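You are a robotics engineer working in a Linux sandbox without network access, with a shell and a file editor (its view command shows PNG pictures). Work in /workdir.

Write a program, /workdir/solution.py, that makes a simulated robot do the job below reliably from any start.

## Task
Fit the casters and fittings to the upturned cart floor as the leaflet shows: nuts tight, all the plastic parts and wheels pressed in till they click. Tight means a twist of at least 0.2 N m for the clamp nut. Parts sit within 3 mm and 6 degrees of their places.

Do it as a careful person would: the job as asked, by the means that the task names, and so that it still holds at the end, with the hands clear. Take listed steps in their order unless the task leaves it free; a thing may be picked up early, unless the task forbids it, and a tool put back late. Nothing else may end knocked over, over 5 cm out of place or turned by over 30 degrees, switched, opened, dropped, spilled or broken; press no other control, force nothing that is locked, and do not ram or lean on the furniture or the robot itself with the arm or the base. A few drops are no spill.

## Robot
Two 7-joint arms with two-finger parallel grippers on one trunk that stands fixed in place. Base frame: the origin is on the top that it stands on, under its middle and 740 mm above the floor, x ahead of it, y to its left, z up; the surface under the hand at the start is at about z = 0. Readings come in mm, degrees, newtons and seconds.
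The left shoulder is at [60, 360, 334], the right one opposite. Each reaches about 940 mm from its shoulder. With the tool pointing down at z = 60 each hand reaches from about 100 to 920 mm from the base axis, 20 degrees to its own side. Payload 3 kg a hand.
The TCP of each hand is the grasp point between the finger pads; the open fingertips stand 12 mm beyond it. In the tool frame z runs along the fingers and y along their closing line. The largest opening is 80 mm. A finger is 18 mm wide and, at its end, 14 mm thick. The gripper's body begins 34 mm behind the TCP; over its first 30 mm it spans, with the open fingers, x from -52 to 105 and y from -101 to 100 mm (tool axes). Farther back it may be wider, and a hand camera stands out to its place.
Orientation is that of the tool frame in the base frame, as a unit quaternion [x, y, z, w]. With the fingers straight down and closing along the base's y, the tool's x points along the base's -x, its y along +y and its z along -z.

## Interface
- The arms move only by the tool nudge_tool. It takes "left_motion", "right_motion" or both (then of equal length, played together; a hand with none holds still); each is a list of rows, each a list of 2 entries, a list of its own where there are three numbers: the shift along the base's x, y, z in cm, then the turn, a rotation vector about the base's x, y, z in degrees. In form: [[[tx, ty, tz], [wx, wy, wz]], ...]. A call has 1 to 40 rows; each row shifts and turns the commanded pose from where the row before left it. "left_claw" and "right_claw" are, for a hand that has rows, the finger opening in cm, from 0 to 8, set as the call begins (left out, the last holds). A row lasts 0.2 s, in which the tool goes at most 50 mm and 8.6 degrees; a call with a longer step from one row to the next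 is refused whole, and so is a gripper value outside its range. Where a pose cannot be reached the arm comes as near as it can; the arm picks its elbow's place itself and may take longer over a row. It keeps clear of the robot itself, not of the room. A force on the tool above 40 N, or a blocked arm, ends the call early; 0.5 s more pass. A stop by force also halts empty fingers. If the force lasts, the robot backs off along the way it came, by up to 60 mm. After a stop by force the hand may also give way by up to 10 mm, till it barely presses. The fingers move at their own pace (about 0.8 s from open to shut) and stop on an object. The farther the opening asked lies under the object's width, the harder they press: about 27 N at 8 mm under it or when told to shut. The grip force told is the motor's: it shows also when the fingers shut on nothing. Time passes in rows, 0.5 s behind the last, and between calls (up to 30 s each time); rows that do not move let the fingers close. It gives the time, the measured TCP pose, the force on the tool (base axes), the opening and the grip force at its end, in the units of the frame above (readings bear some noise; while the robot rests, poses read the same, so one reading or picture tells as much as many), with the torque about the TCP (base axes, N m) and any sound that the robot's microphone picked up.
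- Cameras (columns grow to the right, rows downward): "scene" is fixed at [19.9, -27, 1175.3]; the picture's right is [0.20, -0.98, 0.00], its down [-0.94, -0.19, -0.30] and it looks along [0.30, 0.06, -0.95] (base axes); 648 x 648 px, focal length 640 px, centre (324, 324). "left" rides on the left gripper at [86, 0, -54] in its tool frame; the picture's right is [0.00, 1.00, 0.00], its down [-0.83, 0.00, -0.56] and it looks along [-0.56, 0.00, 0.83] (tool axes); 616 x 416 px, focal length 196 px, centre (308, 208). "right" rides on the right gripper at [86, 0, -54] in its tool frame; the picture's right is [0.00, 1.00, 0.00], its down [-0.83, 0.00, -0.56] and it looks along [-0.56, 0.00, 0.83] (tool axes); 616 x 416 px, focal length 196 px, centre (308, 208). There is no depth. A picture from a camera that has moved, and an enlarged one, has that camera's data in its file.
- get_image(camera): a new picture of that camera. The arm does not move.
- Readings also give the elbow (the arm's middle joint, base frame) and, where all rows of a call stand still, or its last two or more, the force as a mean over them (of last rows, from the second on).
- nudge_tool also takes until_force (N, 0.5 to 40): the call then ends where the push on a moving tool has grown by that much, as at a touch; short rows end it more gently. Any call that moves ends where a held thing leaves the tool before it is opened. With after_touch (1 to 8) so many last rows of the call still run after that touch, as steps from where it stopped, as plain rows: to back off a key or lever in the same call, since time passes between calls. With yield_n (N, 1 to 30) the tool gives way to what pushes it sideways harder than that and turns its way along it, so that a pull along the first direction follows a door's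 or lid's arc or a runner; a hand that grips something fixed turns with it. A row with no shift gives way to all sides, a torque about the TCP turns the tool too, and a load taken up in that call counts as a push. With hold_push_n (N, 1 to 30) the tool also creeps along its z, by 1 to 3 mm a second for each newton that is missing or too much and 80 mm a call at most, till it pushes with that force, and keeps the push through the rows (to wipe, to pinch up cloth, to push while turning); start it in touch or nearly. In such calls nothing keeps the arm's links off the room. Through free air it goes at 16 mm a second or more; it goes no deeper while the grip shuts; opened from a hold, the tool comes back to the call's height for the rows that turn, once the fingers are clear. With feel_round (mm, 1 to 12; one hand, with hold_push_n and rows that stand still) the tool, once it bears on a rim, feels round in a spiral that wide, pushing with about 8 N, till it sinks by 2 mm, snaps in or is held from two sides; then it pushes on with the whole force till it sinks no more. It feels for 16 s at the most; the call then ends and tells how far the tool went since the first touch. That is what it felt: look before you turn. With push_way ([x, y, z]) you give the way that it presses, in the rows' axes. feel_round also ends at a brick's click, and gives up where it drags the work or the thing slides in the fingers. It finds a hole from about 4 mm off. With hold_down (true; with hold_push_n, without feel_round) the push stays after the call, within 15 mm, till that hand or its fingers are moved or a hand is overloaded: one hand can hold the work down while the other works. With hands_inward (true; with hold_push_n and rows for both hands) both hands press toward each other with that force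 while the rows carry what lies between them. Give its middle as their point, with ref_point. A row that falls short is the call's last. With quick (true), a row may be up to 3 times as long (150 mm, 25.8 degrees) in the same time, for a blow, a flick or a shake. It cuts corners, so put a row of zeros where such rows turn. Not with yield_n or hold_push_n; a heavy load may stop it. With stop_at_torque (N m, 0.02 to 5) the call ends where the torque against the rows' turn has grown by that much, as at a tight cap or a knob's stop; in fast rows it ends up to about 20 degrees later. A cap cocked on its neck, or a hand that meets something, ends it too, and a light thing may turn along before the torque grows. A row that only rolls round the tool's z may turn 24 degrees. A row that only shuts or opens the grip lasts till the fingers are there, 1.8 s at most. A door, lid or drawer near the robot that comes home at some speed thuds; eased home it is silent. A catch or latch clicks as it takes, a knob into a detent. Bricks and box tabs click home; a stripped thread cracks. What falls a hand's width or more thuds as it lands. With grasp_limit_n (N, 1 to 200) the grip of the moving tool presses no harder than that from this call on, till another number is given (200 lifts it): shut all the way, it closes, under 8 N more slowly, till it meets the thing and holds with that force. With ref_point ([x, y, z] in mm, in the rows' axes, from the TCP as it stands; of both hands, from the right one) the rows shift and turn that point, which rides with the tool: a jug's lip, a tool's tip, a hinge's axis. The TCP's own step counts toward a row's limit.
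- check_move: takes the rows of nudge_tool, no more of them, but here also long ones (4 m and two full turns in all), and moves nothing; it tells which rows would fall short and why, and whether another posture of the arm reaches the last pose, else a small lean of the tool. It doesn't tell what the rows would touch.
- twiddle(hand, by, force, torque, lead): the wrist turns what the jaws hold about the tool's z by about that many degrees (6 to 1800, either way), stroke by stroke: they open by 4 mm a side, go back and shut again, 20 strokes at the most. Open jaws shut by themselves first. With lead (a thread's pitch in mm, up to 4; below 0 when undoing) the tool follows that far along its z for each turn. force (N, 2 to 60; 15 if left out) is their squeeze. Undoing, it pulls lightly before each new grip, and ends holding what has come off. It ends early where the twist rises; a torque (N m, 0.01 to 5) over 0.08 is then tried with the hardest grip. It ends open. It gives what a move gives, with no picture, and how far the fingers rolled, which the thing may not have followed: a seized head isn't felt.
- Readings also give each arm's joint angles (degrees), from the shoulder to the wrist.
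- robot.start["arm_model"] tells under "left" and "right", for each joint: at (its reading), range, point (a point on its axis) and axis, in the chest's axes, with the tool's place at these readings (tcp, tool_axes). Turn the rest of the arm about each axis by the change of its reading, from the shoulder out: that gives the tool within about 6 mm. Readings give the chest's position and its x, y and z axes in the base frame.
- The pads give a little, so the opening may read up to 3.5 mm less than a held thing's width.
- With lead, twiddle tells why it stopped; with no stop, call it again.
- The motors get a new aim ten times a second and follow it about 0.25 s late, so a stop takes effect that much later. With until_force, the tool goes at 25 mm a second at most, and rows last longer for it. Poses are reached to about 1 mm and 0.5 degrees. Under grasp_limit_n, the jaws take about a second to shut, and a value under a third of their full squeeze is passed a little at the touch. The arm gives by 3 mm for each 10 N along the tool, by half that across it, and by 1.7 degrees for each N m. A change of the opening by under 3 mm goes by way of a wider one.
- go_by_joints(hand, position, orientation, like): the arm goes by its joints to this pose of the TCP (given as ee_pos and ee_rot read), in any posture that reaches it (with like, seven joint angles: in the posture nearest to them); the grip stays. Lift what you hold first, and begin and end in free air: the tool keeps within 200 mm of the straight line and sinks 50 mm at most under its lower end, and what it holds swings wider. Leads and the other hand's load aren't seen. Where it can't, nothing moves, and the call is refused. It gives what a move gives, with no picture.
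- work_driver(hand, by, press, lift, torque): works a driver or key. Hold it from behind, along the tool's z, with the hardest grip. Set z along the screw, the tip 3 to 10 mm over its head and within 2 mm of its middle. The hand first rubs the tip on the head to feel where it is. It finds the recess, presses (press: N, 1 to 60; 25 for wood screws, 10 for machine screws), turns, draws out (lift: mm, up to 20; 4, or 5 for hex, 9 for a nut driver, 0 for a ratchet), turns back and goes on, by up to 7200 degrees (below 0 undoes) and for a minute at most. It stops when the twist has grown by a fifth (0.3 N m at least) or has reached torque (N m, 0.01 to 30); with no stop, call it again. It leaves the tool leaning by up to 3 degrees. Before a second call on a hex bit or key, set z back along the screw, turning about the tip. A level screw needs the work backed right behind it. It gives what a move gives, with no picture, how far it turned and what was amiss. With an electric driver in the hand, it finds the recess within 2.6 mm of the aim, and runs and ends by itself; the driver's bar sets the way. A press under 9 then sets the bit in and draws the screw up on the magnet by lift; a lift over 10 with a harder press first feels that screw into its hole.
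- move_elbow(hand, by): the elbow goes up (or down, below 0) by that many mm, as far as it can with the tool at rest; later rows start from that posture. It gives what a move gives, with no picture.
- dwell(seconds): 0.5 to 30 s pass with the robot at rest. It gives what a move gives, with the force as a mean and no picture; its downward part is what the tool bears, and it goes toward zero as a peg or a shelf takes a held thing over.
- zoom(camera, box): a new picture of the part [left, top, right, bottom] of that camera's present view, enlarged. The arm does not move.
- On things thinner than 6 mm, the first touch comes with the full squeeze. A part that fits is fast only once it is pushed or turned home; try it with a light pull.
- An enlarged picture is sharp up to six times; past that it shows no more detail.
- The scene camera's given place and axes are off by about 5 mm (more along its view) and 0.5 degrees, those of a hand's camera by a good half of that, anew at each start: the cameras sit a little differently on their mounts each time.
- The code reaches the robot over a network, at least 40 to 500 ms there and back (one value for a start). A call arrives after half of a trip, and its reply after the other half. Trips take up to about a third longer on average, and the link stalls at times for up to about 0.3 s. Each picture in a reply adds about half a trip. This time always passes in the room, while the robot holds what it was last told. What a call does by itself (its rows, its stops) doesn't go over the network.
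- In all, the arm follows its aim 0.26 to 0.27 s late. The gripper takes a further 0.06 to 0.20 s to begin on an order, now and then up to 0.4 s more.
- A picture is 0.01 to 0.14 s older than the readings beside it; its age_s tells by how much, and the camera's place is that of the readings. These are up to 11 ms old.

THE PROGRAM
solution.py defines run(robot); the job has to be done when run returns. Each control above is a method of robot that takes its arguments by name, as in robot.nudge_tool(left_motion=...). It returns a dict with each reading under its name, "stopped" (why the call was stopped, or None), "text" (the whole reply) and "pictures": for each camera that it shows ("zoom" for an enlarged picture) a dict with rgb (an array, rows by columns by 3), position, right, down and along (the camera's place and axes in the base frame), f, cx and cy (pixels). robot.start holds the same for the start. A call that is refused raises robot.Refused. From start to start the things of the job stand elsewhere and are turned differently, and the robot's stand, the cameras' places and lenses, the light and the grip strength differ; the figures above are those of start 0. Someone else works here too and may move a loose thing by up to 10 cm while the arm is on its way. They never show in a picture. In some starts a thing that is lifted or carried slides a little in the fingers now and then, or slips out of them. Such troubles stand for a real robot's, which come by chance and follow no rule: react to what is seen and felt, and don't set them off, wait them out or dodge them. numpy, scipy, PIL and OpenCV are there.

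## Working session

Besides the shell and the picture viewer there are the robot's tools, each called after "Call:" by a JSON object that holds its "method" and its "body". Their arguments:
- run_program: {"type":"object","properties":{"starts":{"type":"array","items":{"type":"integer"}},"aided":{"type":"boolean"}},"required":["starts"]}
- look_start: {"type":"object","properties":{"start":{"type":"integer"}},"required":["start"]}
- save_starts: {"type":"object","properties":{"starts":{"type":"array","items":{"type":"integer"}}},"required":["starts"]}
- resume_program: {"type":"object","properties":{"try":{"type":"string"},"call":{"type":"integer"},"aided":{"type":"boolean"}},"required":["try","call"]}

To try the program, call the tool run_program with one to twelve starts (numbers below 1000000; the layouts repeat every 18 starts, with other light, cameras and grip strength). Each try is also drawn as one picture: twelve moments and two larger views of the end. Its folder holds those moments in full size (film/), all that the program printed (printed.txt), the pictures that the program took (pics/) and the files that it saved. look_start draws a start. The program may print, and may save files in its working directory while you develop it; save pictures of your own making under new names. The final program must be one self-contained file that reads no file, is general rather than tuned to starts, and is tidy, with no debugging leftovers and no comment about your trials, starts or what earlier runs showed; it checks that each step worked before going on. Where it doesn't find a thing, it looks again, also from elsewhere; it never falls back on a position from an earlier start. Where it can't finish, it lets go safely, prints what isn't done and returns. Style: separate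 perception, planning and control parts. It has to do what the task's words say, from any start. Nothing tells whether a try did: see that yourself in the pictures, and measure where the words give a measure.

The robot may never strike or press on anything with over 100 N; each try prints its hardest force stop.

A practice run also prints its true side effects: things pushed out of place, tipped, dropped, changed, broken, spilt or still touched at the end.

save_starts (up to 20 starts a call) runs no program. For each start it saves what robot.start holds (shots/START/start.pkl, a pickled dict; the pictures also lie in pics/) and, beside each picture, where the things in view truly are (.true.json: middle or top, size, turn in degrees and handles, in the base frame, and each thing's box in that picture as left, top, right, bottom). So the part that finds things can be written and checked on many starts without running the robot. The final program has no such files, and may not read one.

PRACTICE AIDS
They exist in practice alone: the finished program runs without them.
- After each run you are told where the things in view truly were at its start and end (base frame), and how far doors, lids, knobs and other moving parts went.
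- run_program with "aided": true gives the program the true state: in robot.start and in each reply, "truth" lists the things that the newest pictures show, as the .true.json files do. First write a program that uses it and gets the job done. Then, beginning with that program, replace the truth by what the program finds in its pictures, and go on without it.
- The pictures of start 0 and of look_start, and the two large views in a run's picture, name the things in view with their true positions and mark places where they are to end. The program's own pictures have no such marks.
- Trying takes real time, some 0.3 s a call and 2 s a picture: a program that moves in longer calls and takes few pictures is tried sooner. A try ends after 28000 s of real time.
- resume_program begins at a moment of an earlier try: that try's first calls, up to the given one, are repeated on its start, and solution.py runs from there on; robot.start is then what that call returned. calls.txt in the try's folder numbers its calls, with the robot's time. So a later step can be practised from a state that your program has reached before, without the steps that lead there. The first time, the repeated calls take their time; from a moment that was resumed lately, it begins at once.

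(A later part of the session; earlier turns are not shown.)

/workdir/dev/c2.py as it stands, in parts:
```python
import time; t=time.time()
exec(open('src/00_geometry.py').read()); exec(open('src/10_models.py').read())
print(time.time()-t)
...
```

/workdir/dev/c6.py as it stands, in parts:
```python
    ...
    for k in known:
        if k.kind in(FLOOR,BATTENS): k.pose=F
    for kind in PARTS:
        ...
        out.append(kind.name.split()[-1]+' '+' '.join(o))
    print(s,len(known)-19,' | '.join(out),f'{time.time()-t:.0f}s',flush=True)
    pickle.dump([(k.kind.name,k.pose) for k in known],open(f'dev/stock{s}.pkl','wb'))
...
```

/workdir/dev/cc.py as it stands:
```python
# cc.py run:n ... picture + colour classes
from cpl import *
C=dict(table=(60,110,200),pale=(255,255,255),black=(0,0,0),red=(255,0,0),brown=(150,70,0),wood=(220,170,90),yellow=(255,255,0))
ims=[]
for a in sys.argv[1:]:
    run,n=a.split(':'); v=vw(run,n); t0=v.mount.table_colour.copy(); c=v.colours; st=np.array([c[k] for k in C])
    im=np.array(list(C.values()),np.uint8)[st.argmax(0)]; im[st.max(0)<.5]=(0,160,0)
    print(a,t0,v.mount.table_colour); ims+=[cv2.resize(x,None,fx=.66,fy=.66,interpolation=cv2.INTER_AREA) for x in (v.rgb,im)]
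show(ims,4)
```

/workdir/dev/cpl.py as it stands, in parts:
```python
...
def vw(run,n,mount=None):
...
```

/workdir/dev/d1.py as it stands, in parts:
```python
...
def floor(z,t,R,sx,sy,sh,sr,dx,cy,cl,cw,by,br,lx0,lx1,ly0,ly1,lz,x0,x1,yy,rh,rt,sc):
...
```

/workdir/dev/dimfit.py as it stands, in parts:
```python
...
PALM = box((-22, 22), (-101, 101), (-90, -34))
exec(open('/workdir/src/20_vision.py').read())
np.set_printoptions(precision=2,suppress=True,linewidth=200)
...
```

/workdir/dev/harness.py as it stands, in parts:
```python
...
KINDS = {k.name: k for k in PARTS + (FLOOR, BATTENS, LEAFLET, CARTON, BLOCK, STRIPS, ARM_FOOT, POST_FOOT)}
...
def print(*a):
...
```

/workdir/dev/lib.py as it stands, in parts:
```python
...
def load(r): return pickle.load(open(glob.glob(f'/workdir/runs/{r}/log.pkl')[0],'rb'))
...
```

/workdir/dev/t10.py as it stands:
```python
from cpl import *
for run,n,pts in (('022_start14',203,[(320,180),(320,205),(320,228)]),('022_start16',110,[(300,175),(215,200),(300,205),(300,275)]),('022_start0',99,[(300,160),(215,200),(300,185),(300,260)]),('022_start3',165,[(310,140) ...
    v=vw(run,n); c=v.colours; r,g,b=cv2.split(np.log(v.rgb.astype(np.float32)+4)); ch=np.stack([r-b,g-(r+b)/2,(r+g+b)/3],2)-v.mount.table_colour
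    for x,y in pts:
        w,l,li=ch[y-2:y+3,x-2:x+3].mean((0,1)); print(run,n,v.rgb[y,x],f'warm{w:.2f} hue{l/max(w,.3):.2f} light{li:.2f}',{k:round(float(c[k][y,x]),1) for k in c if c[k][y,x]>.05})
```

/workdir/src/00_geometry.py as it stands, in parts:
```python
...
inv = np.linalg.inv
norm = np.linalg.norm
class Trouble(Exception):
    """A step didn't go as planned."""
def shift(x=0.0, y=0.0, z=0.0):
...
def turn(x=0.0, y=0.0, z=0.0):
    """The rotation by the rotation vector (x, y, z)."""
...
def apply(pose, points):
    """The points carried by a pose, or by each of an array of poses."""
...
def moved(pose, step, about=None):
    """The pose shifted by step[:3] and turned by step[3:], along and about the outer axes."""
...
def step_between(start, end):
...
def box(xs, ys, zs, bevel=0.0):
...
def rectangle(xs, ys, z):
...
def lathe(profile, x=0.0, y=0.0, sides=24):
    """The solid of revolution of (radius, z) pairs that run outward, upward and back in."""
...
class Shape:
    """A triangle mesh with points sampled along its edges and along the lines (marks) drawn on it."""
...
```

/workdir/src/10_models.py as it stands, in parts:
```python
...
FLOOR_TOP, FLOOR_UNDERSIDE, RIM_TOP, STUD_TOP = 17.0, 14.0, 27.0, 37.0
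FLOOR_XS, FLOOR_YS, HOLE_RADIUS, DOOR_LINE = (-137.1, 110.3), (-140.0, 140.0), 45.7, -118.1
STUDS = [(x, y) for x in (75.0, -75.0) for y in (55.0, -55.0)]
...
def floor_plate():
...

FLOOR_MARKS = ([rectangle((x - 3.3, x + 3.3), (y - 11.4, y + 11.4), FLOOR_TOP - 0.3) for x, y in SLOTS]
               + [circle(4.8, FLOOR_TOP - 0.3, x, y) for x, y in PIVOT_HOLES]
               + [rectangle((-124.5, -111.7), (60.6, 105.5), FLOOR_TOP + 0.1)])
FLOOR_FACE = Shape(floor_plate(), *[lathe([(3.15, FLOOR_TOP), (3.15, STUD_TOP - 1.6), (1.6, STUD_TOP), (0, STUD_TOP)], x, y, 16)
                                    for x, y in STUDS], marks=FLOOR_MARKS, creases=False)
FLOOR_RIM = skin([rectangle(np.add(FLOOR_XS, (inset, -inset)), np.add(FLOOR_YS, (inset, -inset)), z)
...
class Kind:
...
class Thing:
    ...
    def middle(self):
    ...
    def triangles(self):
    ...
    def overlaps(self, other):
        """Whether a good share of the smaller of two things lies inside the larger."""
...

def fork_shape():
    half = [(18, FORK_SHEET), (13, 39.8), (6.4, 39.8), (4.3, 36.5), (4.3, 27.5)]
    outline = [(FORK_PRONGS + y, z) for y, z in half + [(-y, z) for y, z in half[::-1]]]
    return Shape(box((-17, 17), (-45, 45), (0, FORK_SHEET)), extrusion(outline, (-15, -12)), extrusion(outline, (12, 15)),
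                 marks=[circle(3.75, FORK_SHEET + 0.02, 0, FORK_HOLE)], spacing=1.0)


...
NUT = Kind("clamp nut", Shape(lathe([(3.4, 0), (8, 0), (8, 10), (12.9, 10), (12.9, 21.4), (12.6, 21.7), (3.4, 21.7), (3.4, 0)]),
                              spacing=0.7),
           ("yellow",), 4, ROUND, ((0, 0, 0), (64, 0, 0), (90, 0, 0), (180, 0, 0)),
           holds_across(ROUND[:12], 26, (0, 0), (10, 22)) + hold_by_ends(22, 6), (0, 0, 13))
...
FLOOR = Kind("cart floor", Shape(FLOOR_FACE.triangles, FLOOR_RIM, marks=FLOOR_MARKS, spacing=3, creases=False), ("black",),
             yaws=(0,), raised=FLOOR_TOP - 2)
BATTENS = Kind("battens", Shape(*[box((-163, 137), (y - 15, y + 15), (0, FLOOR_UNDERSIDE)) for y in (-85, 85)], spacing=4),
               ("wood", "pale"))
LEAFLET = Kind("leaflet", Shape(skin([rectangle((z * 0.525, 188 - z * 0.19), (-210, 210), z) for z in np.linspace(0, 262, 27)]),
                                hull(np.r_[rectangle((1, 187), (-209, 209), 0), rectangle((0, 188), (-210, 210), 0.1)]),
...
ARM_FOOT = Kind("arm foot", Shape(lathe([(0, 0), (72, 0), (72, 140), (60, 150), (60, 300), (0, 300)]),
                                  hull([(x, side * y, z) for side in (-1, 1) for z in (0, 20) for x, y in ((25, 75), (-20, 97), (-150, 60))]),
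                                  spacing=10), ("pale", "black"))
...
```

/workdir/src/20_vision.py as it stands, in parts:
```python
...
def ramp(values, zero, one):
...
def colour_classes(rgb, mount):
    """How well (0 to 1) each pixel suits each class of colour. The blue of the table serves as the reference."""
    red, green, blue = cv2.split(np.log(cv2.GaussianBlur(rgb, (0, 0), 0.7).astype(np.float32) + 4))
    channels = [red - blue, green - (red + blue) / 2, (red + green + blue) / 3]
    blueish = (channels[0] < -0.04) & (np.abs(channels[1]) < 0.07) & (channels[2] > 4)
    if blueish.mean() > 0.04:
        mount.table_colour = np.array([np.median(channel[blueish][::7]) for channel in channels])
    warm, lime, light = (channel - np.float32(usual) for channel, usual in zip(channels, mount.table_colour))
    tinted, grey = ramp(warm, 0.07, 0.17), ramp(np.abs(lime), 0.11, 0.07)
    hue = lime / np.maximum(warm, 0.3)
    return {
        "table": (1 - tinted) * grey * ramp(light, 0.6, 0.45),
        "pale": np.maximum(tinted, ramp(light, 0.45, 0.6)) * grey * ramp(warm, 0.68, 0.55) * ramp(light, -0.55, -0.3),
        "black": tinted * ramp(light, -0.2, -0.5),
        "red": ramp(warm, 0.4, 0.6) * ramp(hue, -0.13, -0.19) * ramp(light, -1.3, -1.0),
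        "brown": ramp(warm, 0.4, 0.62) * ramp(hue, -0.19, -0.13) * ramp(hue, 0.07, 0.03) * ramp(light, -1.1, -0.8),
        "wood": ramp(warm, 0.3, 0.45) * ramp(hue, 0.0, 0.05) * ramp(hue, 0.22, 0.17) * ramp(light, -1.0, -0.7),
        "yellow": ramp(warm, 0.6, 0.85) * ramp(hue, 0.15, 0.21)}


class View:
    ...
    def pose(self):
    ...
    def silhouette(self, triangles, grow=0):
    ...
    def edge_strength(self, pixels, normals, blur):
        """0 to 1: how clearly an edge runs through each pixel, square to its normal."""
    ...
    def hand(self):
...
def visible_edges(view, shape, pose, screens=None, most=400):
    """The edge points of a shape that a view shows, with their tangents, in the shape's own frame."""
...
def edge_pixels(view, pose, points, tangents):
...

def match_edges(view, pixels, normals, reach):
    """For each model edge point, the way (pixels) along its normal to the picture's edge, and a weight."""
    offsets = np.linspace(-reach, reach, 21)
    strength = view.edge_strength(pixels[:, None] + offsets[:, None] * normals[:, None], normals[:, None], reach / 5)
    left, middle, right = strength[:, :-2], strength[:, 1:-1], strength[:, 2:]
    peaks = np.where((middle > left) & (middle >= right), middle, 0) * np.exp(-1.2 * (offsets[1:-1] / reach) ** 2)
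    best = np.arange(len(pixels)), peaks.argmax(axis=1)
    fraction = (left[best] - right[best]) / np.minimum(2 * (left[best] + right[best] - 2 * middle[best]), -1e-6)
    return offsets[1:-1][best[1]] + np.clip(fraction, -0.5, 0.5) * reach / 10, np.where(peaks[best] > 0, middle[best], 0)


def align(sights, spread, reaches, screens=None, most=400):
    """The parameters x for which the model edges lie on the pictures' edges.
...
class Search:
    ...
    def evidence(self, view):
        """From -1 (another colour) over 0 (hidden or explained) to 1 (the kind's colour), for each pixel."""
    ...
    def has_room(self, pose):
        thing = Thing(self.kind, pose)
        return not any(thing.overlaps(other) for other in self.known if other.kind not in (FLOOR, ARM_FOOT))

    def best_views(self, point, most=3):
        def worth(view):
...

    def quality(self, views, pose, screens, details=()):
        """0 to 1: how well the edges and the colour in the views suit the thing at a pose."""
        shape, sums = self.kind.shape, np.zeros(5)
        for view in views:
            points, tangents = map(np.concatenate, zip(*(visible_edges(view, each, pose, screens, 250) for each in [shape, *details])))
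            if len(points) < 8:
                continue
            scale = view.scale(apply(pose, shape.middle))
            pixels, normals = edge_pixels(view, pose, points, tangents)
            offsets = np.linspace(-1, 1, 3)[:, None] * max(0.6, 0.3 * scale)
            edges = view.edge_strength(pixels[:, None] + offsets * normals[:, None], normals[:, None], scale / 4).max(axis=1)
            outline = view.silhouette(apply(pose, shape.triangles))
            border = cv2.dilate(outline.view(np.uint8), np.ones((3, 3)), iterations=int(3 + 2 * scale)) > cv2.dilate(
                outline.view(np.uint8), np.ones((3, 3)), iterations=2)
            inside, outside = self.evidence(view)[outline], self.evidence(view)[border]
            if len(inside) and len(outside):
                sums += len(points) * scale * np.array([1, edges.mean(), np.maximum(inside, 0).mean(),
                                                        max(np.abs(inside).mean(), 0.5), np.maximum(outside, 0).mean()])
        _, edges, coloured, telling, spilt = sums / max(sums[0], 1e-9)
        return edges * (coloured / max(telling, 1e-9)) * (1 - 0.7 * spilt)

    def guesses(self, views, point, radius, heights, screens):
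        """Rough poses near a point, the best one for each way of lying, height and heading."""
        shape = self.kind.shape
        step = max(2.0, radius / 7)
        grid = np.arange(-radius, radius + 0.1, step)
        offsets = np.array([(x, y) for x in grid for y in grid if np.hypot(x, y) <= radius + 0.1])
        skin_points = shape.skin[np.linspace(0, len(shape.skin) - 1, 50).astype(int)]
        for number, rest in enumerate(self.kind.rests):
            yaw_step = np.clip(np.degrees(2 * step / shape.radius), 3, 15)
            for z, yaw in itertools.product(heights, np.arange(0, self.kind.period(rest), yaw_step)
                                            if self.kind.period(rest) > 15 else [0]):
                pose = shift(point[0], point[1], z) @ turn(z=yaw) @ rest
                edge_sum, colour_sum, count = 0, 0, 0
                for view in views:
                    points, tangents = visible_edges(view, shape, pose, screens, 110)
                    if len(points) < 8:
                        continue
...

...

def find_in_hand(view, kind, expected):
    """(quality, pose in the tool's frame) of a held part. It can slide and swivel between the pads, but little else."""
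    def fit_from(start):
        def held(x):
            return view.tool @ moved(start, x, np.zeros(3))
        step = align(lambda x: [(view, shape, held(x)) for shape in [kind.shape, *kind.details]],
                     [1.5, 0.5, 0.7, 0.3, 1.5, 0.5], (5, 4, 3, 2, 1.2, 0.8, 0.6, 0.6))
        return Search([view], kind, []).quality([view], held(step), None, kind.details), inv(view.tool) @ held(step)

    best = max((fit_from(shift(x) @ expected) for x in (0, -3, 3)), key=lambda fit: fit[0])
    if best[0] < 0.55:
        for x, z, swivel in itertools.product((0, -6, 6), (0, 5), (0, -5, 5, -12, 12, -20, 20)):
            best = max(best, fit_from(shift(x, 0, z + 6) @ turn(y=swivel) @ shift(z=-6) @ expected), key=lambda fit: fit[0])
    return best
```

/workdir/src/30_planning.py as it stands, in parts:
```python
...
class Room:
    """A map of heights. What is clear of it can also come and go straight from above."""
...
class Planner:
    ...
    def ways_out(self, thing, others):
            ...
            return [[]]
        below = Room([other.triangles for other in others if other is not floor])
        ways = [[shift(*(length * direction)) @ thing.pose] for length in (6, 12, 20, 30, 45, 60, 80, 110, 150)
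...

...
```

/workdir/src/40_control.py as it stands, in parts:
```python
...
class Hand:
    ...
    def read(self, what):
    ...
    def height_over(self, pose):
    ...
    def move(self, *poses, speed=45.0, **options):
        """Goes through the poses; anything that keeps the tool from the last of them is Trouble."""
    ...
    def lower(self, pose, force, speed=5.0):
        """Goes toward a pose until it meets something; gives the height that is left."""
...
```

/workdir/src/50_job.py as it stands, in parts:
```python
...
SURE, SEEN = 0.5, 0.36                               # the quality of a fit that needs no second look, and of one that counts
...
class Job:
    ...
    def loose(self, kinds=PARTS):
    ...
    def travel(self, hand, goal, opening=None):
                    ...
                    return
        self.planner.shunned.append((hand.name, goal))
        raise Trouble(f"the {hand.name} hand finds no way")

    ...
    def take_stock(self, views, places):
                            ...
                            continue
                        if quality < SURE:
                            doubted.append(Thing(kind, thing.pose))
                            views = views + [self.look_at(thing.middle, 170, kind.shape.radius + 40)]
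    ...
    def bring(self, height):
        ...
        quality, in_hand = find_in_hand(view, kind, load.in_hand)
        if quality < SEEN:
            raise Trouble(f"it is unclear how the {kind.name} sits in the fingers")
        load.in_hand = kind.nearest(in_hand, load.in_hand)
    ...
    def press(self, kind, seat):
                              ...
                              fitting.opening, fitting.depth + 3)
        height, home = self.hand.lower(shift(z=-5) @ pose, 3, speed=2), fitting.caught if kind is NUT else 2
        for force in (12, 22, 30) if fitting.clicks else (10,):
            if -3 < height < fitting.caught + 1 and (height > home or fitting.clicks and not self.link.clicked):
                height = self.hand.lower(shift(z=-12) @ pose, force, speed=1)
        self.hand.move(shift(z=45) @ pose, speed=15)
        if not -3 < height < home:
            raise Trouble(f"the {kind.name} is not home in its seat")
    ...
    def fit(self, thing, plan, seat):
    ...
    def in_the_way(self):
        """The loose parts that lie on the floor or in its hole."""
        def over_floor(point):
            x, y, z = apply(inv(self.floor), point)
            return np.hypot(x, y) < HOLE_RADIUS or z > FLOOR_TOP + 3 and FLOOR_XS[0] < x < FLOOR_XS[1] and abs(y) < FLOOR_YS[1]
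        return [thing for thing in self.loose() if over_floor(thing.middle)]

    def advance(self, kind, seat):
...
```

```bash
cd /workdir && python - <<'E'
import re
p='src/20_vision.py'; s=open(p).read()
old=s[s.index('    def quality(self, views, pose, screens, details=()):'):s.index('    def guesses(self')]
new='''    def quality(self, views, pose, screens):
        """0 to 1: how well the edges and the colour in the views suit the thing at a pose."""
        shape, sums = self.kind.shape, np.zeros(5)
        for view in views:
            edges, scale = edge_support(view, [shape], pose, screens), view.scale(apply(pose, shape.middle))
            if len(edges) < 8:
                continue
            outline = view.silhouette(apply(pose, shape.triangles))
            border = cv2.dilate(outline.view(np.uint8), np.ones((3, 3)), iterations=int(3 + 2 * scale)) > cv2.dilate(
                outline.view(np.uint8), np.ones((3, 3)), iterations=2)
            inside, outside = self.evidence(view)[outline], self.evidence(view)[border]
            if len(inside) and len(outside):
                sums += len(edges) * scale * np.array([1, edges.mean(), np.maximum(inside, 0).mean(),
                                                       max(np.abs(inside).mean(), 0.5), np.maximum(outside, 0).mean()])
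        _, edges, coloured, telling, spilt = sums / max(sums[0], 1e-9)
        return edges * (coloured / max(telling, 1e-9)) * (1 - 0.7 * spilt)

'''
s=s.replace(old,new)
s=s.replace('''def match_edges(view''','''def edge_support(view, shapes, pose, screens=None):
    """0 to 1: how clearly the view shows an edge at each of the visible edge points of the shapes."""
    points, tangents = map(np.concatenate, zip(*(visible_edges(view, shape, pose, screens, 250) for shape in shapes)))
    if len(points) < 8:
        return np.zeros(1)
    scale = view.scale(apply(pose, shapes[0].middle))
    pixels, normals = edge_pixels(view, pose, points, tangents)
    offsets = np.linspace(-1, 1, 3)[:, None] * max(0.6, 0.3 * scale)
    return view.edge_strength(pixels[:, None] + offsets * normals[:, None], normals[:, None], scale / 4).max(axis=1)


def match_edges(view''')
old=s[s.index('def find_in_hand'):]
new='''def find_in_hand(view, kind, expected):
    """(quality, pose in the tool's frame) of a held part. It can slide and swivel between the pads, but little else."""
    shapes = [kind.shape, *kind.details]

    def fit_from(start):
        def held(x):
            return view.tool @ moved(start, x, np.zeros(3))
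        step = align(lambda x: [(view, shape, held(x)) for shape in shapes], [1.5, 0.5, 0.7, 0.3, 1.5, 0.5],
                     (5, 4, 3, 2, 1.2, 0.8, 0.6, 0.6))
        return edge_support(view, shapes, held(step)).mean(), inv(view.tool) @ held(step)

    best = max((fit_from(shift(x) @ expected) for x in (0, -3, 3)), key=lambda fit: fit[0])
    if best[0] < 0.55:
        for x, z, swivel in itertools.product((0, -6, 6), (0, 5, -5), (0, -5, 5, -12, 12, -20, 20)):
            best = max(best, fit_from(shift(x, 0, z + 6) @ turn(y=swivel) @ shift(z=-6) @ expected), key=lambda fit: fit[0])
    return best
'''
s=s.replace(old,new)
open(p,'w').write(s)
p='src/50_job.py'; s=open(p).read()
s=s.replace('''        height, home = self.hand.lower(shift(z=-5) @ pose, 3, speed=2), fitting.caught if kind is NUT else 2
        for force in (12, 22, 30) if fitting.clicks else (10,):
            if -3 < height < fitting.caught + 1 and (height > home or fitting.clicks and not self.link.clicked):
                height = self.hand.lower(shift(z=-12) @ pose, force, speed=1)
        self.hand.move(shift(z=45) @ pose, speed=15)
''','''        hand, home = self.hand, fitting.caught if kind is NUT else 2
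        hand.lower(shift(z=-5) @ pose, 3, speed=2)
        for force in (12, 22, 30) if fitting.clicks else (10,):
            height = hand.height_over(pose)
            if -3 < height < fitting.caught + 1 and (height > home or fitting.clicks and not self.link.clicked):
                hand.lower(shift(z=-12) @ pose, force, speed=1)
        height = hand.height_over(pose)
        hand.move(shift(z=45) @ pose, speed=15)
''')
open(p,'w').write(s)
E
cat > dev/t11.py <<'E'
from cpl import *
import os
for f in sorted(glob.glob('/workdir/runs/0[12]*/h*.pkl')):
    run=f.split('/')[-2]; n=int(os.path.basename(f)[1:-4])
    if run<'017': continue
    v=vw(run,n); kn,e,h=pickle.load(open(f,'rb')); k=KINDS[kn]; sh=[k.shape,*k.details]
    q=edge_support(v,sh,v.tool@h).mean()
    off=[edge_support(v,sh,v.tool@shift(x,0,z)@h).mean() for x,z in((3,0),(-3,0),(0,3),(0,-3))]
    d=step_between(e,h); d[:3]=apply(h,k.shape.middle)-apply(e,k.shape.middle)
    print(run[:3]+run[9:],n,kn[-5:],f'{q:.2f} off{max(off):.2f}',d[[0,2,4]].round(1))
E
cd dev && export OMP_NUM_THREADS=1 OPENBLAS_NUM_THREADS=1 && python t11.py | sort -k3,3 -s | column -c 200
```

```text
bash: column: command not found
```

```bash
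cd /workdir/dev && export OMP_NUM_THREADS=1 OPENBLAS_NUM_THREADS=1 && python t11.py | sort -k3,3 -s | sed -E 's/ +/ /g; s/\[ /[/; s/ \]/]/' | paste - - -
```

```text
0172 154 bush 0.81 off0.38 [0. -0. 0.]	0172 184 bush 0.92 off0.35 [0.3 0.1 0.4]	0220 322 bush 0.82 off0.40 [-0.1 -0.2 0.1]
0220 375 bush 0.90 off0.45 [0.1 -0.8 -0.3]	0220 392 bush 0.58 off0.58 [1.3 -5.1 -20.3]	0220 425 bush 0.79 off0.56 [-0.9 -0.3 -0.2]
0220 442 bush 0.65 off0.52 [1.4 -5.5 -20.4]	0220 472 bush 0.90 off0.41 [-0.4 -0.4 -0.1]	0220 489 bush 0.72 off0.52 [2.3 -5.2 -20.4]
0220 519 bush 0.91 off0.44 [0.3 0.3 0.3]	0220 536 bush 0.72 off0.54 [2. -4.9 -20.2]	0220 565 bush 0.91 off0.43 [-0.1 -0.3 -0.1]
0220 582 bush 0.68 off0.55 [2.4 -5. -20.2]	0220 613 bush 0.90 off0.40 [-0.9 0.3 0.3]	0220 630 bush 0.71 off0.51 [2.6 -5.2 -20.1]
0220 662 bush 0.81 off0.49 [-2.3 0.1 0.1]	0220 679 bush 0.69 off0.55 [2.6 -5.7 -20.1]	02216 196 bush 0.67 off0.44 [-2.6 -0. 0.1]
02216 246 bush 0.69 off0.44 [-0.6 -0.4 -0.1]	02216 263 bush 0.43 off0.33 [-9.8 -0.9 -19.8]	02216 296 bush 0.66 off0.45 [-0.9 -0.4 -0.3]
02216 309 bush 0.34 off0.32 [-8.5 -0.4 -12.]	02216 343 bush 0.69 off0.45 [-0.6 -0.2 -0.1]	02216 360 bush 0.40 off0.33 [-11.1 -1.2 -20.4]
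02216 395 bush 0.66 off0.43 [-1. -0.1 -4.9]	02216 412 bush 0.40 off0.45 [-9.9 -1. -19.8]	02216 444 bush 0.69 off0.41 [0.3 -0. 0.2]
02216 457 bush 0.42 off0.36 [-10.3 -0.7 -20.]	02216 493 bush 0.68 off0.44 [-0.1 -0.2 0.]	02216 510 bush 0.38 off0.32 [-9.2 -0.5 -19.5]
02216 545 bush 0.60 off0.38 [-2.7 0.1 0.1]	02216 559 bush 0.38 off0.32 [-9.2 -1. -12.3]	0229 383 bush 0.80 off0.37 [1.3 -0.6 -0.1]
0229 433 bush 0.76 off0.37 [-0.3 0.4 0.4]	0229 464 bush 0.83 off0.48 [-0.8 -0.4 -0.1]	0229 491 bush 0.73 off0.42 [-0.5 -0.3 -0.1]
0229 508 bush 0.43 off0.30 [-9.7 -0.7 -19.7]	0172 273 fork 0.70 off0.56 [0.1 -0.4 -0.5]	0172 286 fork 0.69 off0.55 [0.1 -0.2 0.1]
0172 299 fork 0.69 off0.55 [0.1 -0.1 0.]	0182 276 fork 0.69 off0.53 [0.1 -0.2 -0.]	0182 281 fork 0.68 off0.53 [0.1 -0.1 -0.]
0182 291 fork 0.69 off0.54 [0.1 -0. -0.]	0182 296 fork 0.69 off0.54 [0. -0. -0.1]	0182 301 fork 0.69 off0.54 [0. -0. -0.]
0182 309 fork 0.67 off0.53 [-0.1 0. 0.]	0182 320 fork 0.69 off0.54 [0.1 0. 0.]	0182 326 fork 0.68 off0.53 [0. -0. 0.]
0182 334 fork 0.69 off0.54 [-0.1 -0. -0.1]	0182 340 fork 0.68 off0.53 [-0. -0.1 -0.1]	0192 283 fork 0.69 off0.54 [0.4 -0.2 0.1]
0192 294 fork 0.69 off0.55 [0. -0.2 -0.3]	0192 304 fork 0.68 off0.56 [-0.1 -0. -0.1]	0202 277 fork 0.68 off0.55 [-1.7 -0.2 -0.1]
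0202 306 fork 0.71 off0.58 [-0.9 -0.3 -0.1]	0202 335 fork 0.74 off0.63 [0.6 -0.4 0.6]	0202 362 fork 0.64 off0.47 [0. -0. 0.4]
0212 273 fork 0.68 off0.55 [0.2 -0.2 0.1]	0212 284 fork 0.58 off0.53 [-0.4 -0.2 -0.1]	0212 324 fork 0.72 off0.59 [-0.4 0.2 0.1]
0212 350 fork 0.74 off0.61 [-0.3 -0.4 0.6]	0212 365 fork 0.67 off0.60 [-0.1 -0.3 0.4]	0212 375 fork 0.62 off0.62 [1.2 -3.7 12.]
0212 406 fork 0.65 off0.48 [-0. 0.2 0.2]	02214 97 fork 0.72 off0.60 [-1.5 0.1 -0.1]	0172 221 rail 0.79 off0.59 [-0.7 -0.1 -0.1]
0172 249 rail 0.68 off0.71 [0. 0.2 0.3]	0172 129 catch 0.86 off0.55 [0.8 0.5 0.8]	0220 133 catch 0.77 off0.47 [0.1 0.3 -0.1]
0220 165 catch 0.77 off0.46 [-0.1 0.4 0.1]	0220 199 catch 0.76 off0.44 [-0.7 0.4 -0.1]	0220 232 catch 0.77 off0.46 [-1. 0.5 0.1]
0220 262 catch 0.86 off0.56 [1.2 -0.1 -0.5]	0220 294 catch 0.77 off0.44 [-0.2 0.1 -0.5]	0220 99 catch 0.79 off0.49 [-1.2 0.1 -0.4]
02214 144 catch 0.76 off0.42 [-1.2 -0.2 -1.]	02214 192 catch 0.73 off0.41 [-0.7 0.4 -0.]	02216 110 catch 0.79 off0.44 [-0.1 0.3 0.2]
02216 142 catch 0.78 off0.46 [-0.9 -0.1 -0.1]	02216 167 catch 0.78 off0.47 [-0.9 -0.4 -0.2]	0223 102 catch 0.71 off0.43 [-1.3 0.3 -0.1]
0223 134 catch 0.76 off0.46 [0.1 0. -0.4]	0223 165 catch 0.69 off0.51 [-6.8 4.9 -5.2]	0223 191 catch 0.76 off0.46 [0.1 0. -0.5]
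0223 240 catch 0.76 off0.46 [0.2 0.2 -0.5]	0223 273 catch 0.76 off0.46 [0.3 0. -0.3]	0223 303 catch 0.73 off0.42 [-0.2 0.1 -0.4]
0223 335 catch 0.73 off0.46 [-1.2 -0. 0.1]	0223 365 catch 0.72 off0.40 [0.2 0.3 -0.3]	0225 95 catch 0.77 off0.44 [-0.5 -0.4 -0.5]
0229 183 catch 0.78 off0.30 [0.7 0.2 0.1]	0229 212 catch 0.77 off0.41 [-0.7 0.1 -0.5]	0229 242 catch 0.82 off0.45 [-1.4 0.6 0.9]
0229 271 catch 0.74 off0.32 [-0.4 0.4 0.3]	0229 303 catch 0.74 off0.48 [-1.8 0.3 -0.2]	0229 352 catch 0.76 off0.44 [-0.4 -0.2 -0.1]
0202 391 p nut 0.75 off0.28 [-1. 0.3 0.5]	0202 430 p nut 0.75 off0.34 [-1.3 -0.4 -0.2]	0202 473 p nut 0.76 off0.25 [-1.2 -0.6 -0.4]
0202 506 p nut 0.74 off0.39 [-0.1 -0.4 -0.1]	0212 436 p nut 0.73 off0.34 [-0.8 0.5 0.2]	0212 492 p nut 0.74 off0.37 [-2.9 -0.1 -0.2]
0212 547 p nut 0.75 off0.35 [-1.1 0.1 0.1]	0212 600 p nut 0.74 off0.36 [-0.9 0. 0.1]	0220 67 ring 0.73 off0.39 [-0.6 0. 0.]
02214 122 ring 0.74 off0.47 [-1.7 0.3 0.4]	02216 71 ring 0.78 off0.46 [-2.3 0.2 0.]	0223 73 ring 0.74 off0.43 [-1.8 0.2 0.]
0225 69 ring 0.73 off0.37 [-2.9 -0.1 -0.2]	0229 97 ring 0.78 off0.47 [0.5 0.3 -0.1]	0212 651 wheel 0.73 off0.51 [-0.8 -0. 0.6]
02214 167 wheel 0.80 off0.56 [-0.3 -0.1 -0.1]	0229 73 wheel 0.76 off0.56 [0.2 0.7 0.]	
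```

```bash
cd /workdir/dev && export OMP_NUM_THREADS=1 OPENBLAS_NUM_THREADS=1 && python t10.py; grep -h "= near" ../runs/022_*/log.txt | sed -E 's/ +/ /g' | awk '{print $6,$7,$8}' | sed -E 's/ [a-z]+$//' | sort | awk '{k=$1" "$2; if ($2 ~ /^q/) {k=$1; v=$2} else v=$3; a[k]=a[k]" "substr(v,3)} END {for (k in a) print k, a[k]}'
```

```text
022_start14 203 [60 36 24] warm0.93 hue-0.05 light-1.03 {'black': 1.0, 'brown': 0.2}
022_start14 203 [68 40 27] warm0.93 hue-0.05 light-0.90 {'black': 1.0, 'brown': 0.7}
022_start14 203 [191 186 182] warm0.14 hue0.02 light0.52 {'table': 0.2, 'pale': 0.6}
022_start16 110 [89 52 31] warm1.12 hue-0.01 light-1.24 {'black': 1.0}
022_start16 110 [106  97  94] warm0.25 hue-0.03 light-0.65 {'black': 1.0}
022_start16 110 [56 51 49] warm0.27 hue-0.03 light-1.25 {'black': 1.0}
022_start16 110 [161 128 119] warm0.44 hue-0.15 light-0.34 {'pale': 0.9, 'black': 0.4, 'red': 0.1, 'brown': 0.1}
022_start0 99 [127  74  45] warm1.08 hue-0.01 light-1.01 {'black': 1.0, 'brown': 0.3}
022_start0 99 [139  85  52] warm1.04 hue-0.00 light-0.89 {'black': 1.0, 'brown': 0.7}
022_start0 99 [62 56 54] warm0.22 hue-0.05 light-1.24 {'black': 1.0}
022_start0 99 [186 154 144] warm0.34 hue-0.16 light-0.28 {'pale': 1.0, 'black': 0.3}
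022_start3 165 [86 55 38] warm0.92 hue-0.05 light-0.85 {'black': 1.0, 'brown': 0.9}
022_start3 165 [125 102  93] warm0.44 hue-0.10 light-0.27 {'pale': 1.0, 'black': 0.2, 'brown': 0.2}
caster fork  .00 .00 .00 .00 .00 .00 .00 .01 .12 .13 .15 .16 .17 .18 .19 .21 .22 .22 .23 .23 .24 .25 .25 .26 .26 .27 .28 .28 .30 .30 .30 .32 .35 .36 .36 .37 .37 .38 .39 .39 .41 .41 .41 .41 .42 .43 .43 .45 .46 .47 .61 .62 .63 .64 .64 .65 .66 .66 .67 .69 .70 .71 .72 .72 .72 .73 .73 .74 .74
wheel  .00 .00 .00 .00 .00 .00 .00 .00 .00 .00 .00 .00 .00 .00 .00 .00 .00 .00 .00 .00 .00 .00 .00 .04 .05 .05 .05 .05 .05 .05 .06 .06 .06 .06 .07 .07 .08 .08 .08 .09 .09 .10 .10 .10 .10 .10 .10 .10 .12 .20 .23 .24 .25 .27 .27 .28 .28 .29 .29 .30 .30 .30 .31 .32 .32 .34 .34 .43 .50 .56 .58 .59 .59 .60 .60 .62 .62 .63 .64 .65 .67 .67 .68 .68 .71 .72 .72 .73 .75 .76 .76 .77 .77 .77 .78 .78
pivot bush  .00 .00 .00 .00 .00 .00 .00 .00 .00 .00 .00 .00 .00 .00 .00 .00 .00 .00 .00 .00 .00 .00 .00 .00 .00 .00 .00 .00 .00 .00 .00 .00 .00 .00 .00 .00 .00 .00 .00 .00 .00 .00 .00 .00 .00 .00 .00 .00 .00 .00 .00 .00 .00 .00 .00 .00 .00 .00 .00 .00 .00 .01 .01 .01 .01 .01 .01 .01 .01 .01 .02 .02 .02 .02 .02 .02 .02 .02 .03 .03 .04 .04 .04 .04 .05 .05 .05 .06 .06 .06 .06 .06 .06 .07 .07 .07 .07 .07 .07 .07 .07 .07 .07 .08 .08 .08 .08 .08 .08 .08 .08 .09 .09 .09 .09 .09 .09 .09 .10 .10 .10 .11 .13 .13 .14 .14 .15 .16 .16 .17 .17 .18 .19 .20 .21 .22 .22 .24 .24 .24 .25 .25 .25 .25 .25 .26 .26 .27 .27 .28 .28 .28 .28 .29 .29 .29 .30 .30 .31 .32 .32 .33 .33 .33 .34 .34 .34 .36 .37 .37 .37 .38 .38 .38 .38 .39 .39 .40 .40 .41 .43 .43 .44 .44 .44 .45 .45 .45 .46 .48 .48 .48 .49 .58 .59 .59 .59 .60 .60 .61 .61 .61 .62 .63 .63 .63 .63 .63 .64 .66 .66 .66 .67 .70 .71 .71 .72 .77 .78 .78 .79 .81 .81 .81 .81 .81 .82 .82 .82 .82 .82 .82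 .82 .83 .83 .83 .84 .84 .84 .84 .85 .85 .85 .85 .85 .85 .85 .86 .86 .87 .87 .87 .87 .87 .88 .88 .91 .92 .93 .94 .94 .94 .94 .94 .95 .95
ring  .72 .74 .75 .76 .77 .78
clamp nut  .00 .00 .00 .00 .00 .00 .00 .00 .00 .00 .00 .00 .00 .00 .00 .00 .00 .00 .00 .00 .00 .00 .00 .00 .00 .00 .00 .00 .00 .00 .00 .00 .00 .00 .00 .00 .00 .00 .00 .00 .00 .00 .00 .00 .00 .00 .00 .00 .00 .00 .44 .46 .48 .68 .70 .70 .73 .75 .75 .75 .75 .75 .76 .76 .76 .76 .76 .76 .76 .76 .76 .77 .77 .77 .77 .77 .77 .77 .83 .86
door catch  .00 .00 .00 .00 .00 .00 .00 .00 .00 .00 .00 .00 .00 .00 .00 .00 .00 .00 .00 .00 .00 .00 .00 .00 .00 .00 .00 .00 .00 .00 .00 .00 .00 .00 .00 .00 .00 .00 .00 .00 .00 .00 .00 .00 .00 .00 .00 .00 .00 .00 .00 .00 .00 .00 .00 .00 .00 .00 .00 .00 .00 .00 .00 .00 .00 .00 .00 .01 .01 .01 .01 .01 .01 .01 .01 .01 .01 .01 .01 .01 .01 .01 .01 .01 .01 .02 .02 .02 .02 .02 .02 .02 .02 .02 .02 .02 .02 .02 .02 .02 .02 .03 .03 .03 .04 .23 .23 .24 .24 .24 .25 .27 .47 .48 .60 .60 .60 .61 .61 .61 .62 .63 .63 .64 .64 .64 .64 .64 .65 .65 .65 .65 .65 .65 .66 .66 .66 .66 .66 .66 .67 .67 .67 .67 .67 .68 .68 .68 .69 .69 .69 .69 .69 .69 .70 .70 .71 .71 .71 .72 .73 .73 .74 .74 .76 .77 .77 .79
```

```bash
cd /workdir/dev && export OMP_NUM_THREADS=1 OPENBLAS_NUM_THREADS=1 && grep "= near" ../runs/022_start14/log.txt | cut -c1-150 | tail -22 && python cc.py 022_start14:203 022_start14:130 022_start0:99 022_start16:110
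```

```text
[258 t494 r755] = near door catch q0.01 door catch@[ 262.1 -106.    15.2]L1 was [ 260. -104.]
[258 t494 r755] = near door catch q0.02 door catch@[ 258.5 -270.    12.3]L0 was [ 260. -272.]
[258 t494 r756] = near door catch q0.02 door catch@[ 262.1 -210.1   15.2]L1 was [ 260. -200.]
[258 t494 r756] = near pivot bush q0.85 pivot bush@[ 332.  -229.8   11.9]L0 was [ 332. -232.]
[258 t494 r757] = near pivot bush q0.44 pivot bush@[327.6 116.1   8.6]L1 was [334. 114.]
[258 t494 r757] = near pivot bush q0.33 pivot bush@[322.1 136.1   8.6]L1 was [332. 136.]
[258 t494 r757] = near pivot bush q0.37 pivot bush@[323.9 100.    9. ]L2 was [334.  96.]
[258 t494 r757] = near pivot bush q0.60 pivot bush@[350.4  51.1  11.9]L3 was [350.  54.]
[258 t494 r758] = near pivot bush q0.09 pivot bush@[ 398.6 -224.    19.9]L3 was [ 400. -224.]
[263 t508 r766] = near door catch q0.24 door catch@[ 395.7 -130.6    8.2]L2 was [ 394.9 -131.5    8.2]
[268 t517 r774] = near door catch q0.61 door catch@[ 394.9 -131.5    8.2]L2 was [ 398. -130.]
[268 t517 r775] = near door catch q0.00 door catch@[224.5   0.   18.9]L3 was [230.  -2.]
[268 t517 r775] = near door catch q0.00 False was [ 430. -390.]
[268 t517 r776] = near door catch q0.00 door catch@[ 259.7 -106.    12.4]L4 was [ 260. -106.]
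[268 t517 r776] = near door catch q0.02 door catch@[ 258.8 -268.    12.3]L0 was [ 260. -264.]
[268 t517 r777] = near door catch q0.01 door catch@[ 257.6 -244.    12.4]L4 was [ 260. -234.]
[268 t517 r777] = near pivot bush q0.85 pivot bush@[ 332.  -229.8   11.9]L0 was [ 336. -224.]
[268 t517 r777] = near pivot bush q0.49 pivot bush@[321.3 114.1   9. ]L2 was [334. 114.]
[268 t517 r778] = near pivot bush q0.37 pivot bush@[322. 132.   9.]L2 was [332. 136.]
[268 t517 r779] = near pivot bush q0.48 pivot bush@[323.9 102.    9. ]L2 was [334.  96.]
[268 t517 r779] = near pivot bush q0.85 pivot bush@[ 332.  -229.8   11.9]L0 was [ 328. -240.]
[268 t517 r780] = near pivot bush q0.60 pivot bush@[350.4  51.1  11.9]L3 was [350.  54.]
022_start14:203 [-0.13 -0.    4.71] [-0.09 -0.01  4.73]Traceback (most recent call last):
  File "/workdir/dev/cc.py", line 6, in <module>
    run,n=a.split(':'); v=vw(run,n); t0=v.mount.table_colour.copy(); c=v.colours; st=np.array([c[k] for k in C])
                          ~~^^^^^^^
  File "/workdir/dev/cpl.py", line 9, in vw
    p,e,tc,o=pickle.load(open(f'{rd(run)}/v{n}.pkl','rb')); m=mount or Mount()
                         ~~~~^^^^^^^^^^^^^^^^^^^^^^^^^^^^
FileNotFoundError: [Errno 2] No such file or directory: '/workdir/runs/022_start14/v130.pkl'
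```

```bash
cd /workdir && python - <<'E'
p='src/20_vision.py'; s=open(p).read()
s=s.replace('''    tinted, grey = ramp(warm, 0.07, 0.17), ramp(np.abs(lime), 0.11, 0.07)
    hue = lime / np.maximum(warm, 0.3)
''','''    tinted, vivid, grey = ramp(warm, 0.07, 0.17), ramp(warm, 0.6, 0.85), ramp(np.abs(lime), 0.11, 0.07)
    hue, lit = lime / np.maximum(warm, 0.3), ramp(light + 0.7 * vivid, -1.1, -0.8)
''')
s=s.replace('''"black": tinted * ramp(light, -0.2, -0.5),''','''"black": tinted * ramp(light, -0.2, -0.5) * (1 - vivid * lit),''')
s=s.replace('''ramp(hue, 0.07, 0.03) * ramp(light, -1.1, -0.8),''','''ramp(hue, 0.07, 0.03) * lit,''')
s=s.replace('''"yellow": ramp(warm, 0.6, 0.85) * ramp''','''"yellow": vivid * ramp''')
s=s.replace('''        thing = Thing(self.kind, pose)
        return not any(thing.overlaps(other) for other in self.known if other.kind not in (FLOOR, ARM_FOOT))
''','''        thing = Thing(self.kind, pose)
        return not any(pierces(thing, other.pose) if other.kind is FLOOR else thing.overlaps(other)
                       for other in self.known if other.kind is not ARM_FOOT)
''')
open(p,'w').write(s)
p='src/10_models.py'; s=open(p).read()
s=s.replace('''def fork_shape():''','''def over_plate(floor, points, margin=0.0):
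    """Which of the points lie straight over or under the plate of the floor, by a margin."""
    x, y, _ = apply(inv(floor), points).T
    return ((np.hypot(x, y) > HOLE_RADIUS + margin) & (x > FLOOR_XS[0] + margin) & (x < FLOOR_XS[1] - margin)
            & (np.abs(y) < FLOOR_YS[1] - margin))


def pierces(thing, floor):
    """Whether a thing would go through the plate of the floor."""
    points = apply(thing.pose, thing.kind.shape.skin)
    heights = points[over_plate(floor, points, 6), 2]
    return np.any(heights < FLOOR_UNDERSIDE - 1) and np.any(heights > FLOOR_TOP + 0.5)


def fork_shape():''')
s=s.replace('''LEAFLET = Kind(''','''STUDS_AND_LABEL = Kind("studs and label", Shape(*STUD_SOLIDS, box(*LABEL, (FLOOR_TOP - 1, FLOOR_TOP))), ("pale",))
LEAFLET = Kind(''')
s=s.replace('''FLOOR_MARKS = (''','''LABEL = (-124.5, -111.7), (60.6, 105.5)
STUD_SOLIDS = [lathe([(3.15, FLOOR_TOP), (3.15, STUD_TOP - 1.6), (1.6, STUD_TOP), (0, STUD_TOP)], x, y, 16) for x, y in STUDS]
FLOOR_MARKS = (''')
s=s.replace('''rectangle((-124.5, -111.7), (60.6, 105.5), FLOOR_TOP + 0.1)''','''rectangle(*LABEL, FLOOR_TOP + 0.1)''')
s=s.replace('''Shape(floor_plate(), *[lathe([(3.15, FLOOR_TOP), (3.15, STUD_TOP - 1.6), (1.6, STUD_TOP), (0, STUD_TOP)], x, y, 16)
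                                    for x, y in STUDS], marks=FLOOR_MARKS, creases=False)''','''Shape(floor_plate(), *STUD_SOLIDS, marks=FLOOR_MARKS, creases=False)''')
open(p,'w').write(s)
E
grep -n "BATTENS" src/*.py dev/harness.py; ls runs/022_start14/v*.pkl | tr '\n' ' ' | sed 's#runs/022_start14/##g'
```

```text
src/10_models.py:190:BATTENS = Kind("battens", Shape(*[box((-163, 137), (y - 15, y + 15), (0, FLOOR_UNDERSIDE)) for y in (-85, 85)], spacing=4),
src/20_vision.py:445:            known += [Thing(kind, pose)] + [Thing(BATTENS, pose)] * (kind is FLOOR)
src/50_job.py:169:        self.things = [Thing(thing.kind, self.floor if thing.kind in (FLOOR, BATTENS) else thing.pose) for thing in self.things]
dev/harness.py:5:KINDS = {k.name: k for k in PARTS + (FLOOR, BATTENS, LEAFLET, CARTON, BLOCK, STRIPS, ARM_FOOT, POST_FOOT)}
v10.pkl v109.pkl v12.pkl v122.pkl v13.pkl v132.pkl v144.pkl v154.pkl v167.pkl v178.pkl v19.pkl v192.pkl v203.pkl v208.pkl v213.pkl v218.pkl v223.pkl v228.pkl v23.pkl v233.pkl v238.pkl v243.pkl v248.pkl v253.pkl v258.pkl v263.pkl v268.pkl v27.pkl v3.pkl v31.pkl v37.pkl v4.pkl v41.pkl v45.pkl v49.pkl v54.pkl v6.pkl v7.pkl v73.pkl v80.pkl v9.pkl v97.pkl 
```

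```bash
cd /workdir && python - <<'E'
p='src/20_vision.py'; s=open(p).read()
s=s.replace('''known += [Thing(kind, pose)] + [Thing(BATTENS, pose)] * (kind is FLOOR)''','''known += [Thing(each, pose) for each in (FLOOR_PIECES if kind is FLOOR else [kind])]''')
open(p,'w').write(s)
p='src/10_models.py'; s=open(p).read()
s=s.replace('''LEAFLET = Kind(''','''FLOOR_PIECES = (FLOOR, BATTENS, STUDS_AND_LABEL)
LEAFLET = Kind(''')
open(p,'w').write(s)
p='src/50_job.py'; s=open(p).read()
s=s.replace('if thing.kind in (FLOOR, BATTENS) else','if thing.kind in FLOOR_PIECES else')
s=s.replace('''        if quality < SEEN:
            raise Trouble(f"it is unclear''','''        if quality < SURE:
            raise Trouble(f"it is unclear''')
s=s.replace('''        def over_floor(point):
            x, y, z = apply(inv(self.floor), point)
            return np.hypot(x, y) < HOLE_RADIUS or z > FLOOR_TOP + 3 and FLOOR_XS[0] < x < FLOOR_XS[1] and abs(y) < FLOOR_YS[1]
        return [thing for thing in self.loose() if over_floor(thing.middle)]
''','''        return [thing for thing in self.loose() if norm((thing.middle - self.floor[:3, 3])[:2]) < HOLE_RADIUS
                or thing.middle[2] > FLOOR_TOP + 3 and over_plate(self.floor, thing.middle)]
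''')
s=s.replace('''        self.planner.shunned.append((hand.name, goal))
        raise Trouble(f"the {hand.name} hand finds no way")''','''        self.planner.shunned.append((hand.name, goal))
        raise Trouble(f"the {hand.name} hand finds no way")''')
open(p,'w').write(s)
p='src/20_vision.py'; s=open(p).read()
s=s.replace("if best[0] < 0.55:","if best[0] < 0.6:")
open(p,'w').write(s)
p='src/30_planning.py'; s=open(p).read()
s=s.replace('''below = Room([other.triangles for other in others if other is not floor])''','''below = Room([other.triangles for other in others if other.triangles[..., 2].min() < FLOOR_UNDERSIDE])''')
open(p,'w').write(s)
p='dev/harness.py'; s=open(p).read()
s=s.replace('(FLOOR, BATTENS, LEAFLET','(FLOOR, BATTENS, STUDS_AND_LABEL, LEAFLET')
open(p,'w').write(s)
p='dev/c6.py'; s=open(p).read()
s=s.replace('in(FLOOR,BATTENS)','in FLOOR_PIECES').replace('len(known)-19','len(known)-20')
open(p,'w').write(s)
E
export OMP_NUM_THREADS=1 OPENBLAS_NUM_THREADS=1; cd dev; python cc.py 022_start14:203 022_start14:258 022_start0:99 022_start16:110; cd ..;  W=330 ./L 022_start5 100 130 | head -40
```

```text
022_start14:203 [-0.13 -0.    4.71] [-0.09 -0.01  4.73]
022_start14:258 [-0.09 -0.01  4.8 ] [-0.1  -0.01  4.72]
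022_start0:99 [-0.18 -0.01  5.13] [-0.09 -0.    5.37]
022_start16:110 [-0.18 -0.01  4.81] [-0.14 -0.01  5.27]
[100 t183] r 3 [ 0. 0. 45.] {uf: 12} (310.9,82.0,77.1 y-0.4 p10.1) F [-0.3, -0.1, -0.2] M [0.02, 0.0, 0.02] w 49.2 
[100 t183] CP door catch [308.97 10.16 7. ]
[100 t183] > fit door catch@[ 244.9 -349.1 12.4]L0,<left c33 w38 p6.0,6.0 o0 to(309.0,10.2,32.9 y179.8 p0.0)>,(309.0,10.2,7.0 y89.8 p180.0)
[102 t189] r 24 [ -20.9 -782. 262.9] {claw: 8.0} (288.6,-698.8,341.4 y-55.1 p-0.1) F [0.6, 0.6, -0.2] M [0.01, 0.0, 0.0] w 80.1 
[103 t189] check left left hand would fall short: row 1 (row 1: the arm would meet the robots body; short by 456.0 mm and 75.0 degrees; another posture of the arm reaches the last pose)
[104 t189] check left left hand would fall short: row 25, 26 (row 25: the arm would meet the other arm; short by 24.0 mm and 5.0 degrees; no clear posture reaches the last pose from here; it does with the tool turned by [-15.0, -2.0, 0.0] degrees about the base axes)
[105 t189] check left left hand would fall short: row 25, 26 (row 25: the arm would meet the other arm; short by 19.0 mm and 3.0 degrees; no clear posture reaches the last pose from here; it does with the tool turned by [-15.0, -2.0, 0.0] degrees about the base axes)
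[106 t189] check left left hand would fall short: row 25, 26 (row 25: the arm would meet the other arm; short by 24.0 mm and 5.0 degrees; no clear posture reaches the last pose from here; it does with the tool turned by [-15.0, -2.0, 0.0] degrees about the base axes)
[107 t189] check left left hand would fall short: row 25, 26 (row 25: the arm would meet the other arm; short by 19.0 mm and 3.0 degrees; no clear posture reaches the last pose from here; it does with the tool turned by [-15.0, -2.0, 0.0] degrees about the base axes)
[108 t189] check left left hand would fall short: row 25, 26 (row 25: the arm would meet the other arm; short by 24.0 mm and 5.0 degrees; no clear posture reaches the last pose from here; it does with the tool turned by [-15.0, -2.0, 0.0] degrees about the base axes)
[108 t189] > ease left
[109 t191] l 1 [0. 0. 0.] (291.8,699.6,338.6 y54.9 p0.4) F [-0.6, 0.2, -0.8] M [-0.01, -0.02, 0.01] w 79.7 
[110 t193] go_by l 0 {hand: left} (291.9,699.1,338.6 y54.9 p0.2) F [-1.0, -0.6, -0.1] M [0.0, 0.0, 0.0] w 79.7 
[111 t193] check left left hand would fall short: row 25, 26 (row 25: the arm would meet the other arm; short by 24.0 mm and 5.0 degrees; no clear posture reaches the last pose from here; it does with the tool turned by [-15.0, -2.0, 0.0] degrees about the base axes)
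[112 t193] check left left hand would fall short: row 25, 26 (row 25: the arm would meet the other arm; short by 19.0 mm and 3.0 degrees; no clear posture reaches the last pose from here; it does with the tool turned by [-15.0, -2.0, 0.0] degrees about the base axes)
[113 t193] check left left hand would fall short: row 25, 26 (row 25: the arm would meet the other arm; short by 24.0 mm and 5.0 degrees; no clear posture reaches the last pose from here; it does with the tool turned by [-15.0, -2.0, 0.0] degrees about the base axes)
[114 t193] check left left hand would fall short: row 25, 26 (row 25: the arm would meet the other arm; short by 19.0 mm and 3.0 degrees; no clear posture reaches the last pose from here; it does with the tool turned by [-15.0, -2.0, 0.0] degrees about the base axes)
[115 t193] check left left hand would fall short: row 25, 26 (row 25: the arm would meet the other arm; short by 24.0 mm and 5.0 degrees; no clear posture reaches the last pose from here; it does with the tool turned by [-15.0, -2.0, 0.0] degrees about the base axes)
[115 t193] ! fit TROUBLE the left hand finds no way
[115 t193] PRINT Trying again: the left hand finds no way.
[115 t193] > recover door catch,(309.0,10.2,7.0 y89.8 p180.0)
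[115 t193] > take_stock [],[[309.64 82.13 0. ]]
[115 t193] > look_at [309.64 82.13 0. ],230,230
[117 t200] l 24 [ 41.2 -636.66 -198.45] {claw: 8.0} (336.5,62.8,139.5 y-40.0 p30.1) F [0.0, 1.1, -0.6] M [-0.04, 0.04, 0.02] w 79.7 
[118 t201] l 2 [0. 0. 0.] (336.5,62.7,139.4 y-39.9 p29.9) F [1.2, 0.1, -0.1] M [0.03, 0.01, -0.03] w 79.7 
[119 t201] = find_parts [.],.,axle rail,0,. -> []
[119 t201] = find_parts [.],.,ring,0,. -> []
[119 t201] = near caster fork q0.61 caster fork@[304.9 218.2 19.9]L0 was [304. 220.]
[119 t201] = near caster fork q0.28 caster fork@[315.7 238.5 19.9]L0 was [318. 250.]
[119 t201] = near caster fork q0.28 caster fork@[303. 191.3 36.8]L3 was [294. 188.]
[119 t201] = near caster fork q0.00 caster fork@[110.8 -64.3 18. ]L2 was [122. -58.]
[119 t201] = near caster fork q0.37 caster fork@[328.2 202.5 18. ]L1 was [328. 196.]
[119 t201] = near caster fork q0.00 caster fork@[395. 253.4 36.8]L3 was [392. 260.]
[119 t201] = find_parts [.],.,caster fork,1,. -> [[0.61,caster fork@[304.9 218.2 19.9]L0],[0.37,caster fork@[328.2 202.5 18. ]L1]]
[119 t201] = near wheel q0.73 wheel@[240.3 35.7 24.9]L0 was [236. 32.]
[119 t201] = near wheel q0.00 False was [ 170. -142.]
[119 t201] = near wheel q0.06 wheel@[321.3 235. 24.9]L0 was [320. 248.]
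[119 t201] = near wheel q0.08 wheel@[232.6 14.5 24.9]L0 was [226. 4.]
[119 t201] = near wheel q0.00 wheel@[452.2 227.5 24.9]L0 was [456. 228.]
[119 t201] = near wheel q0.00 False was [124. -62.]
```

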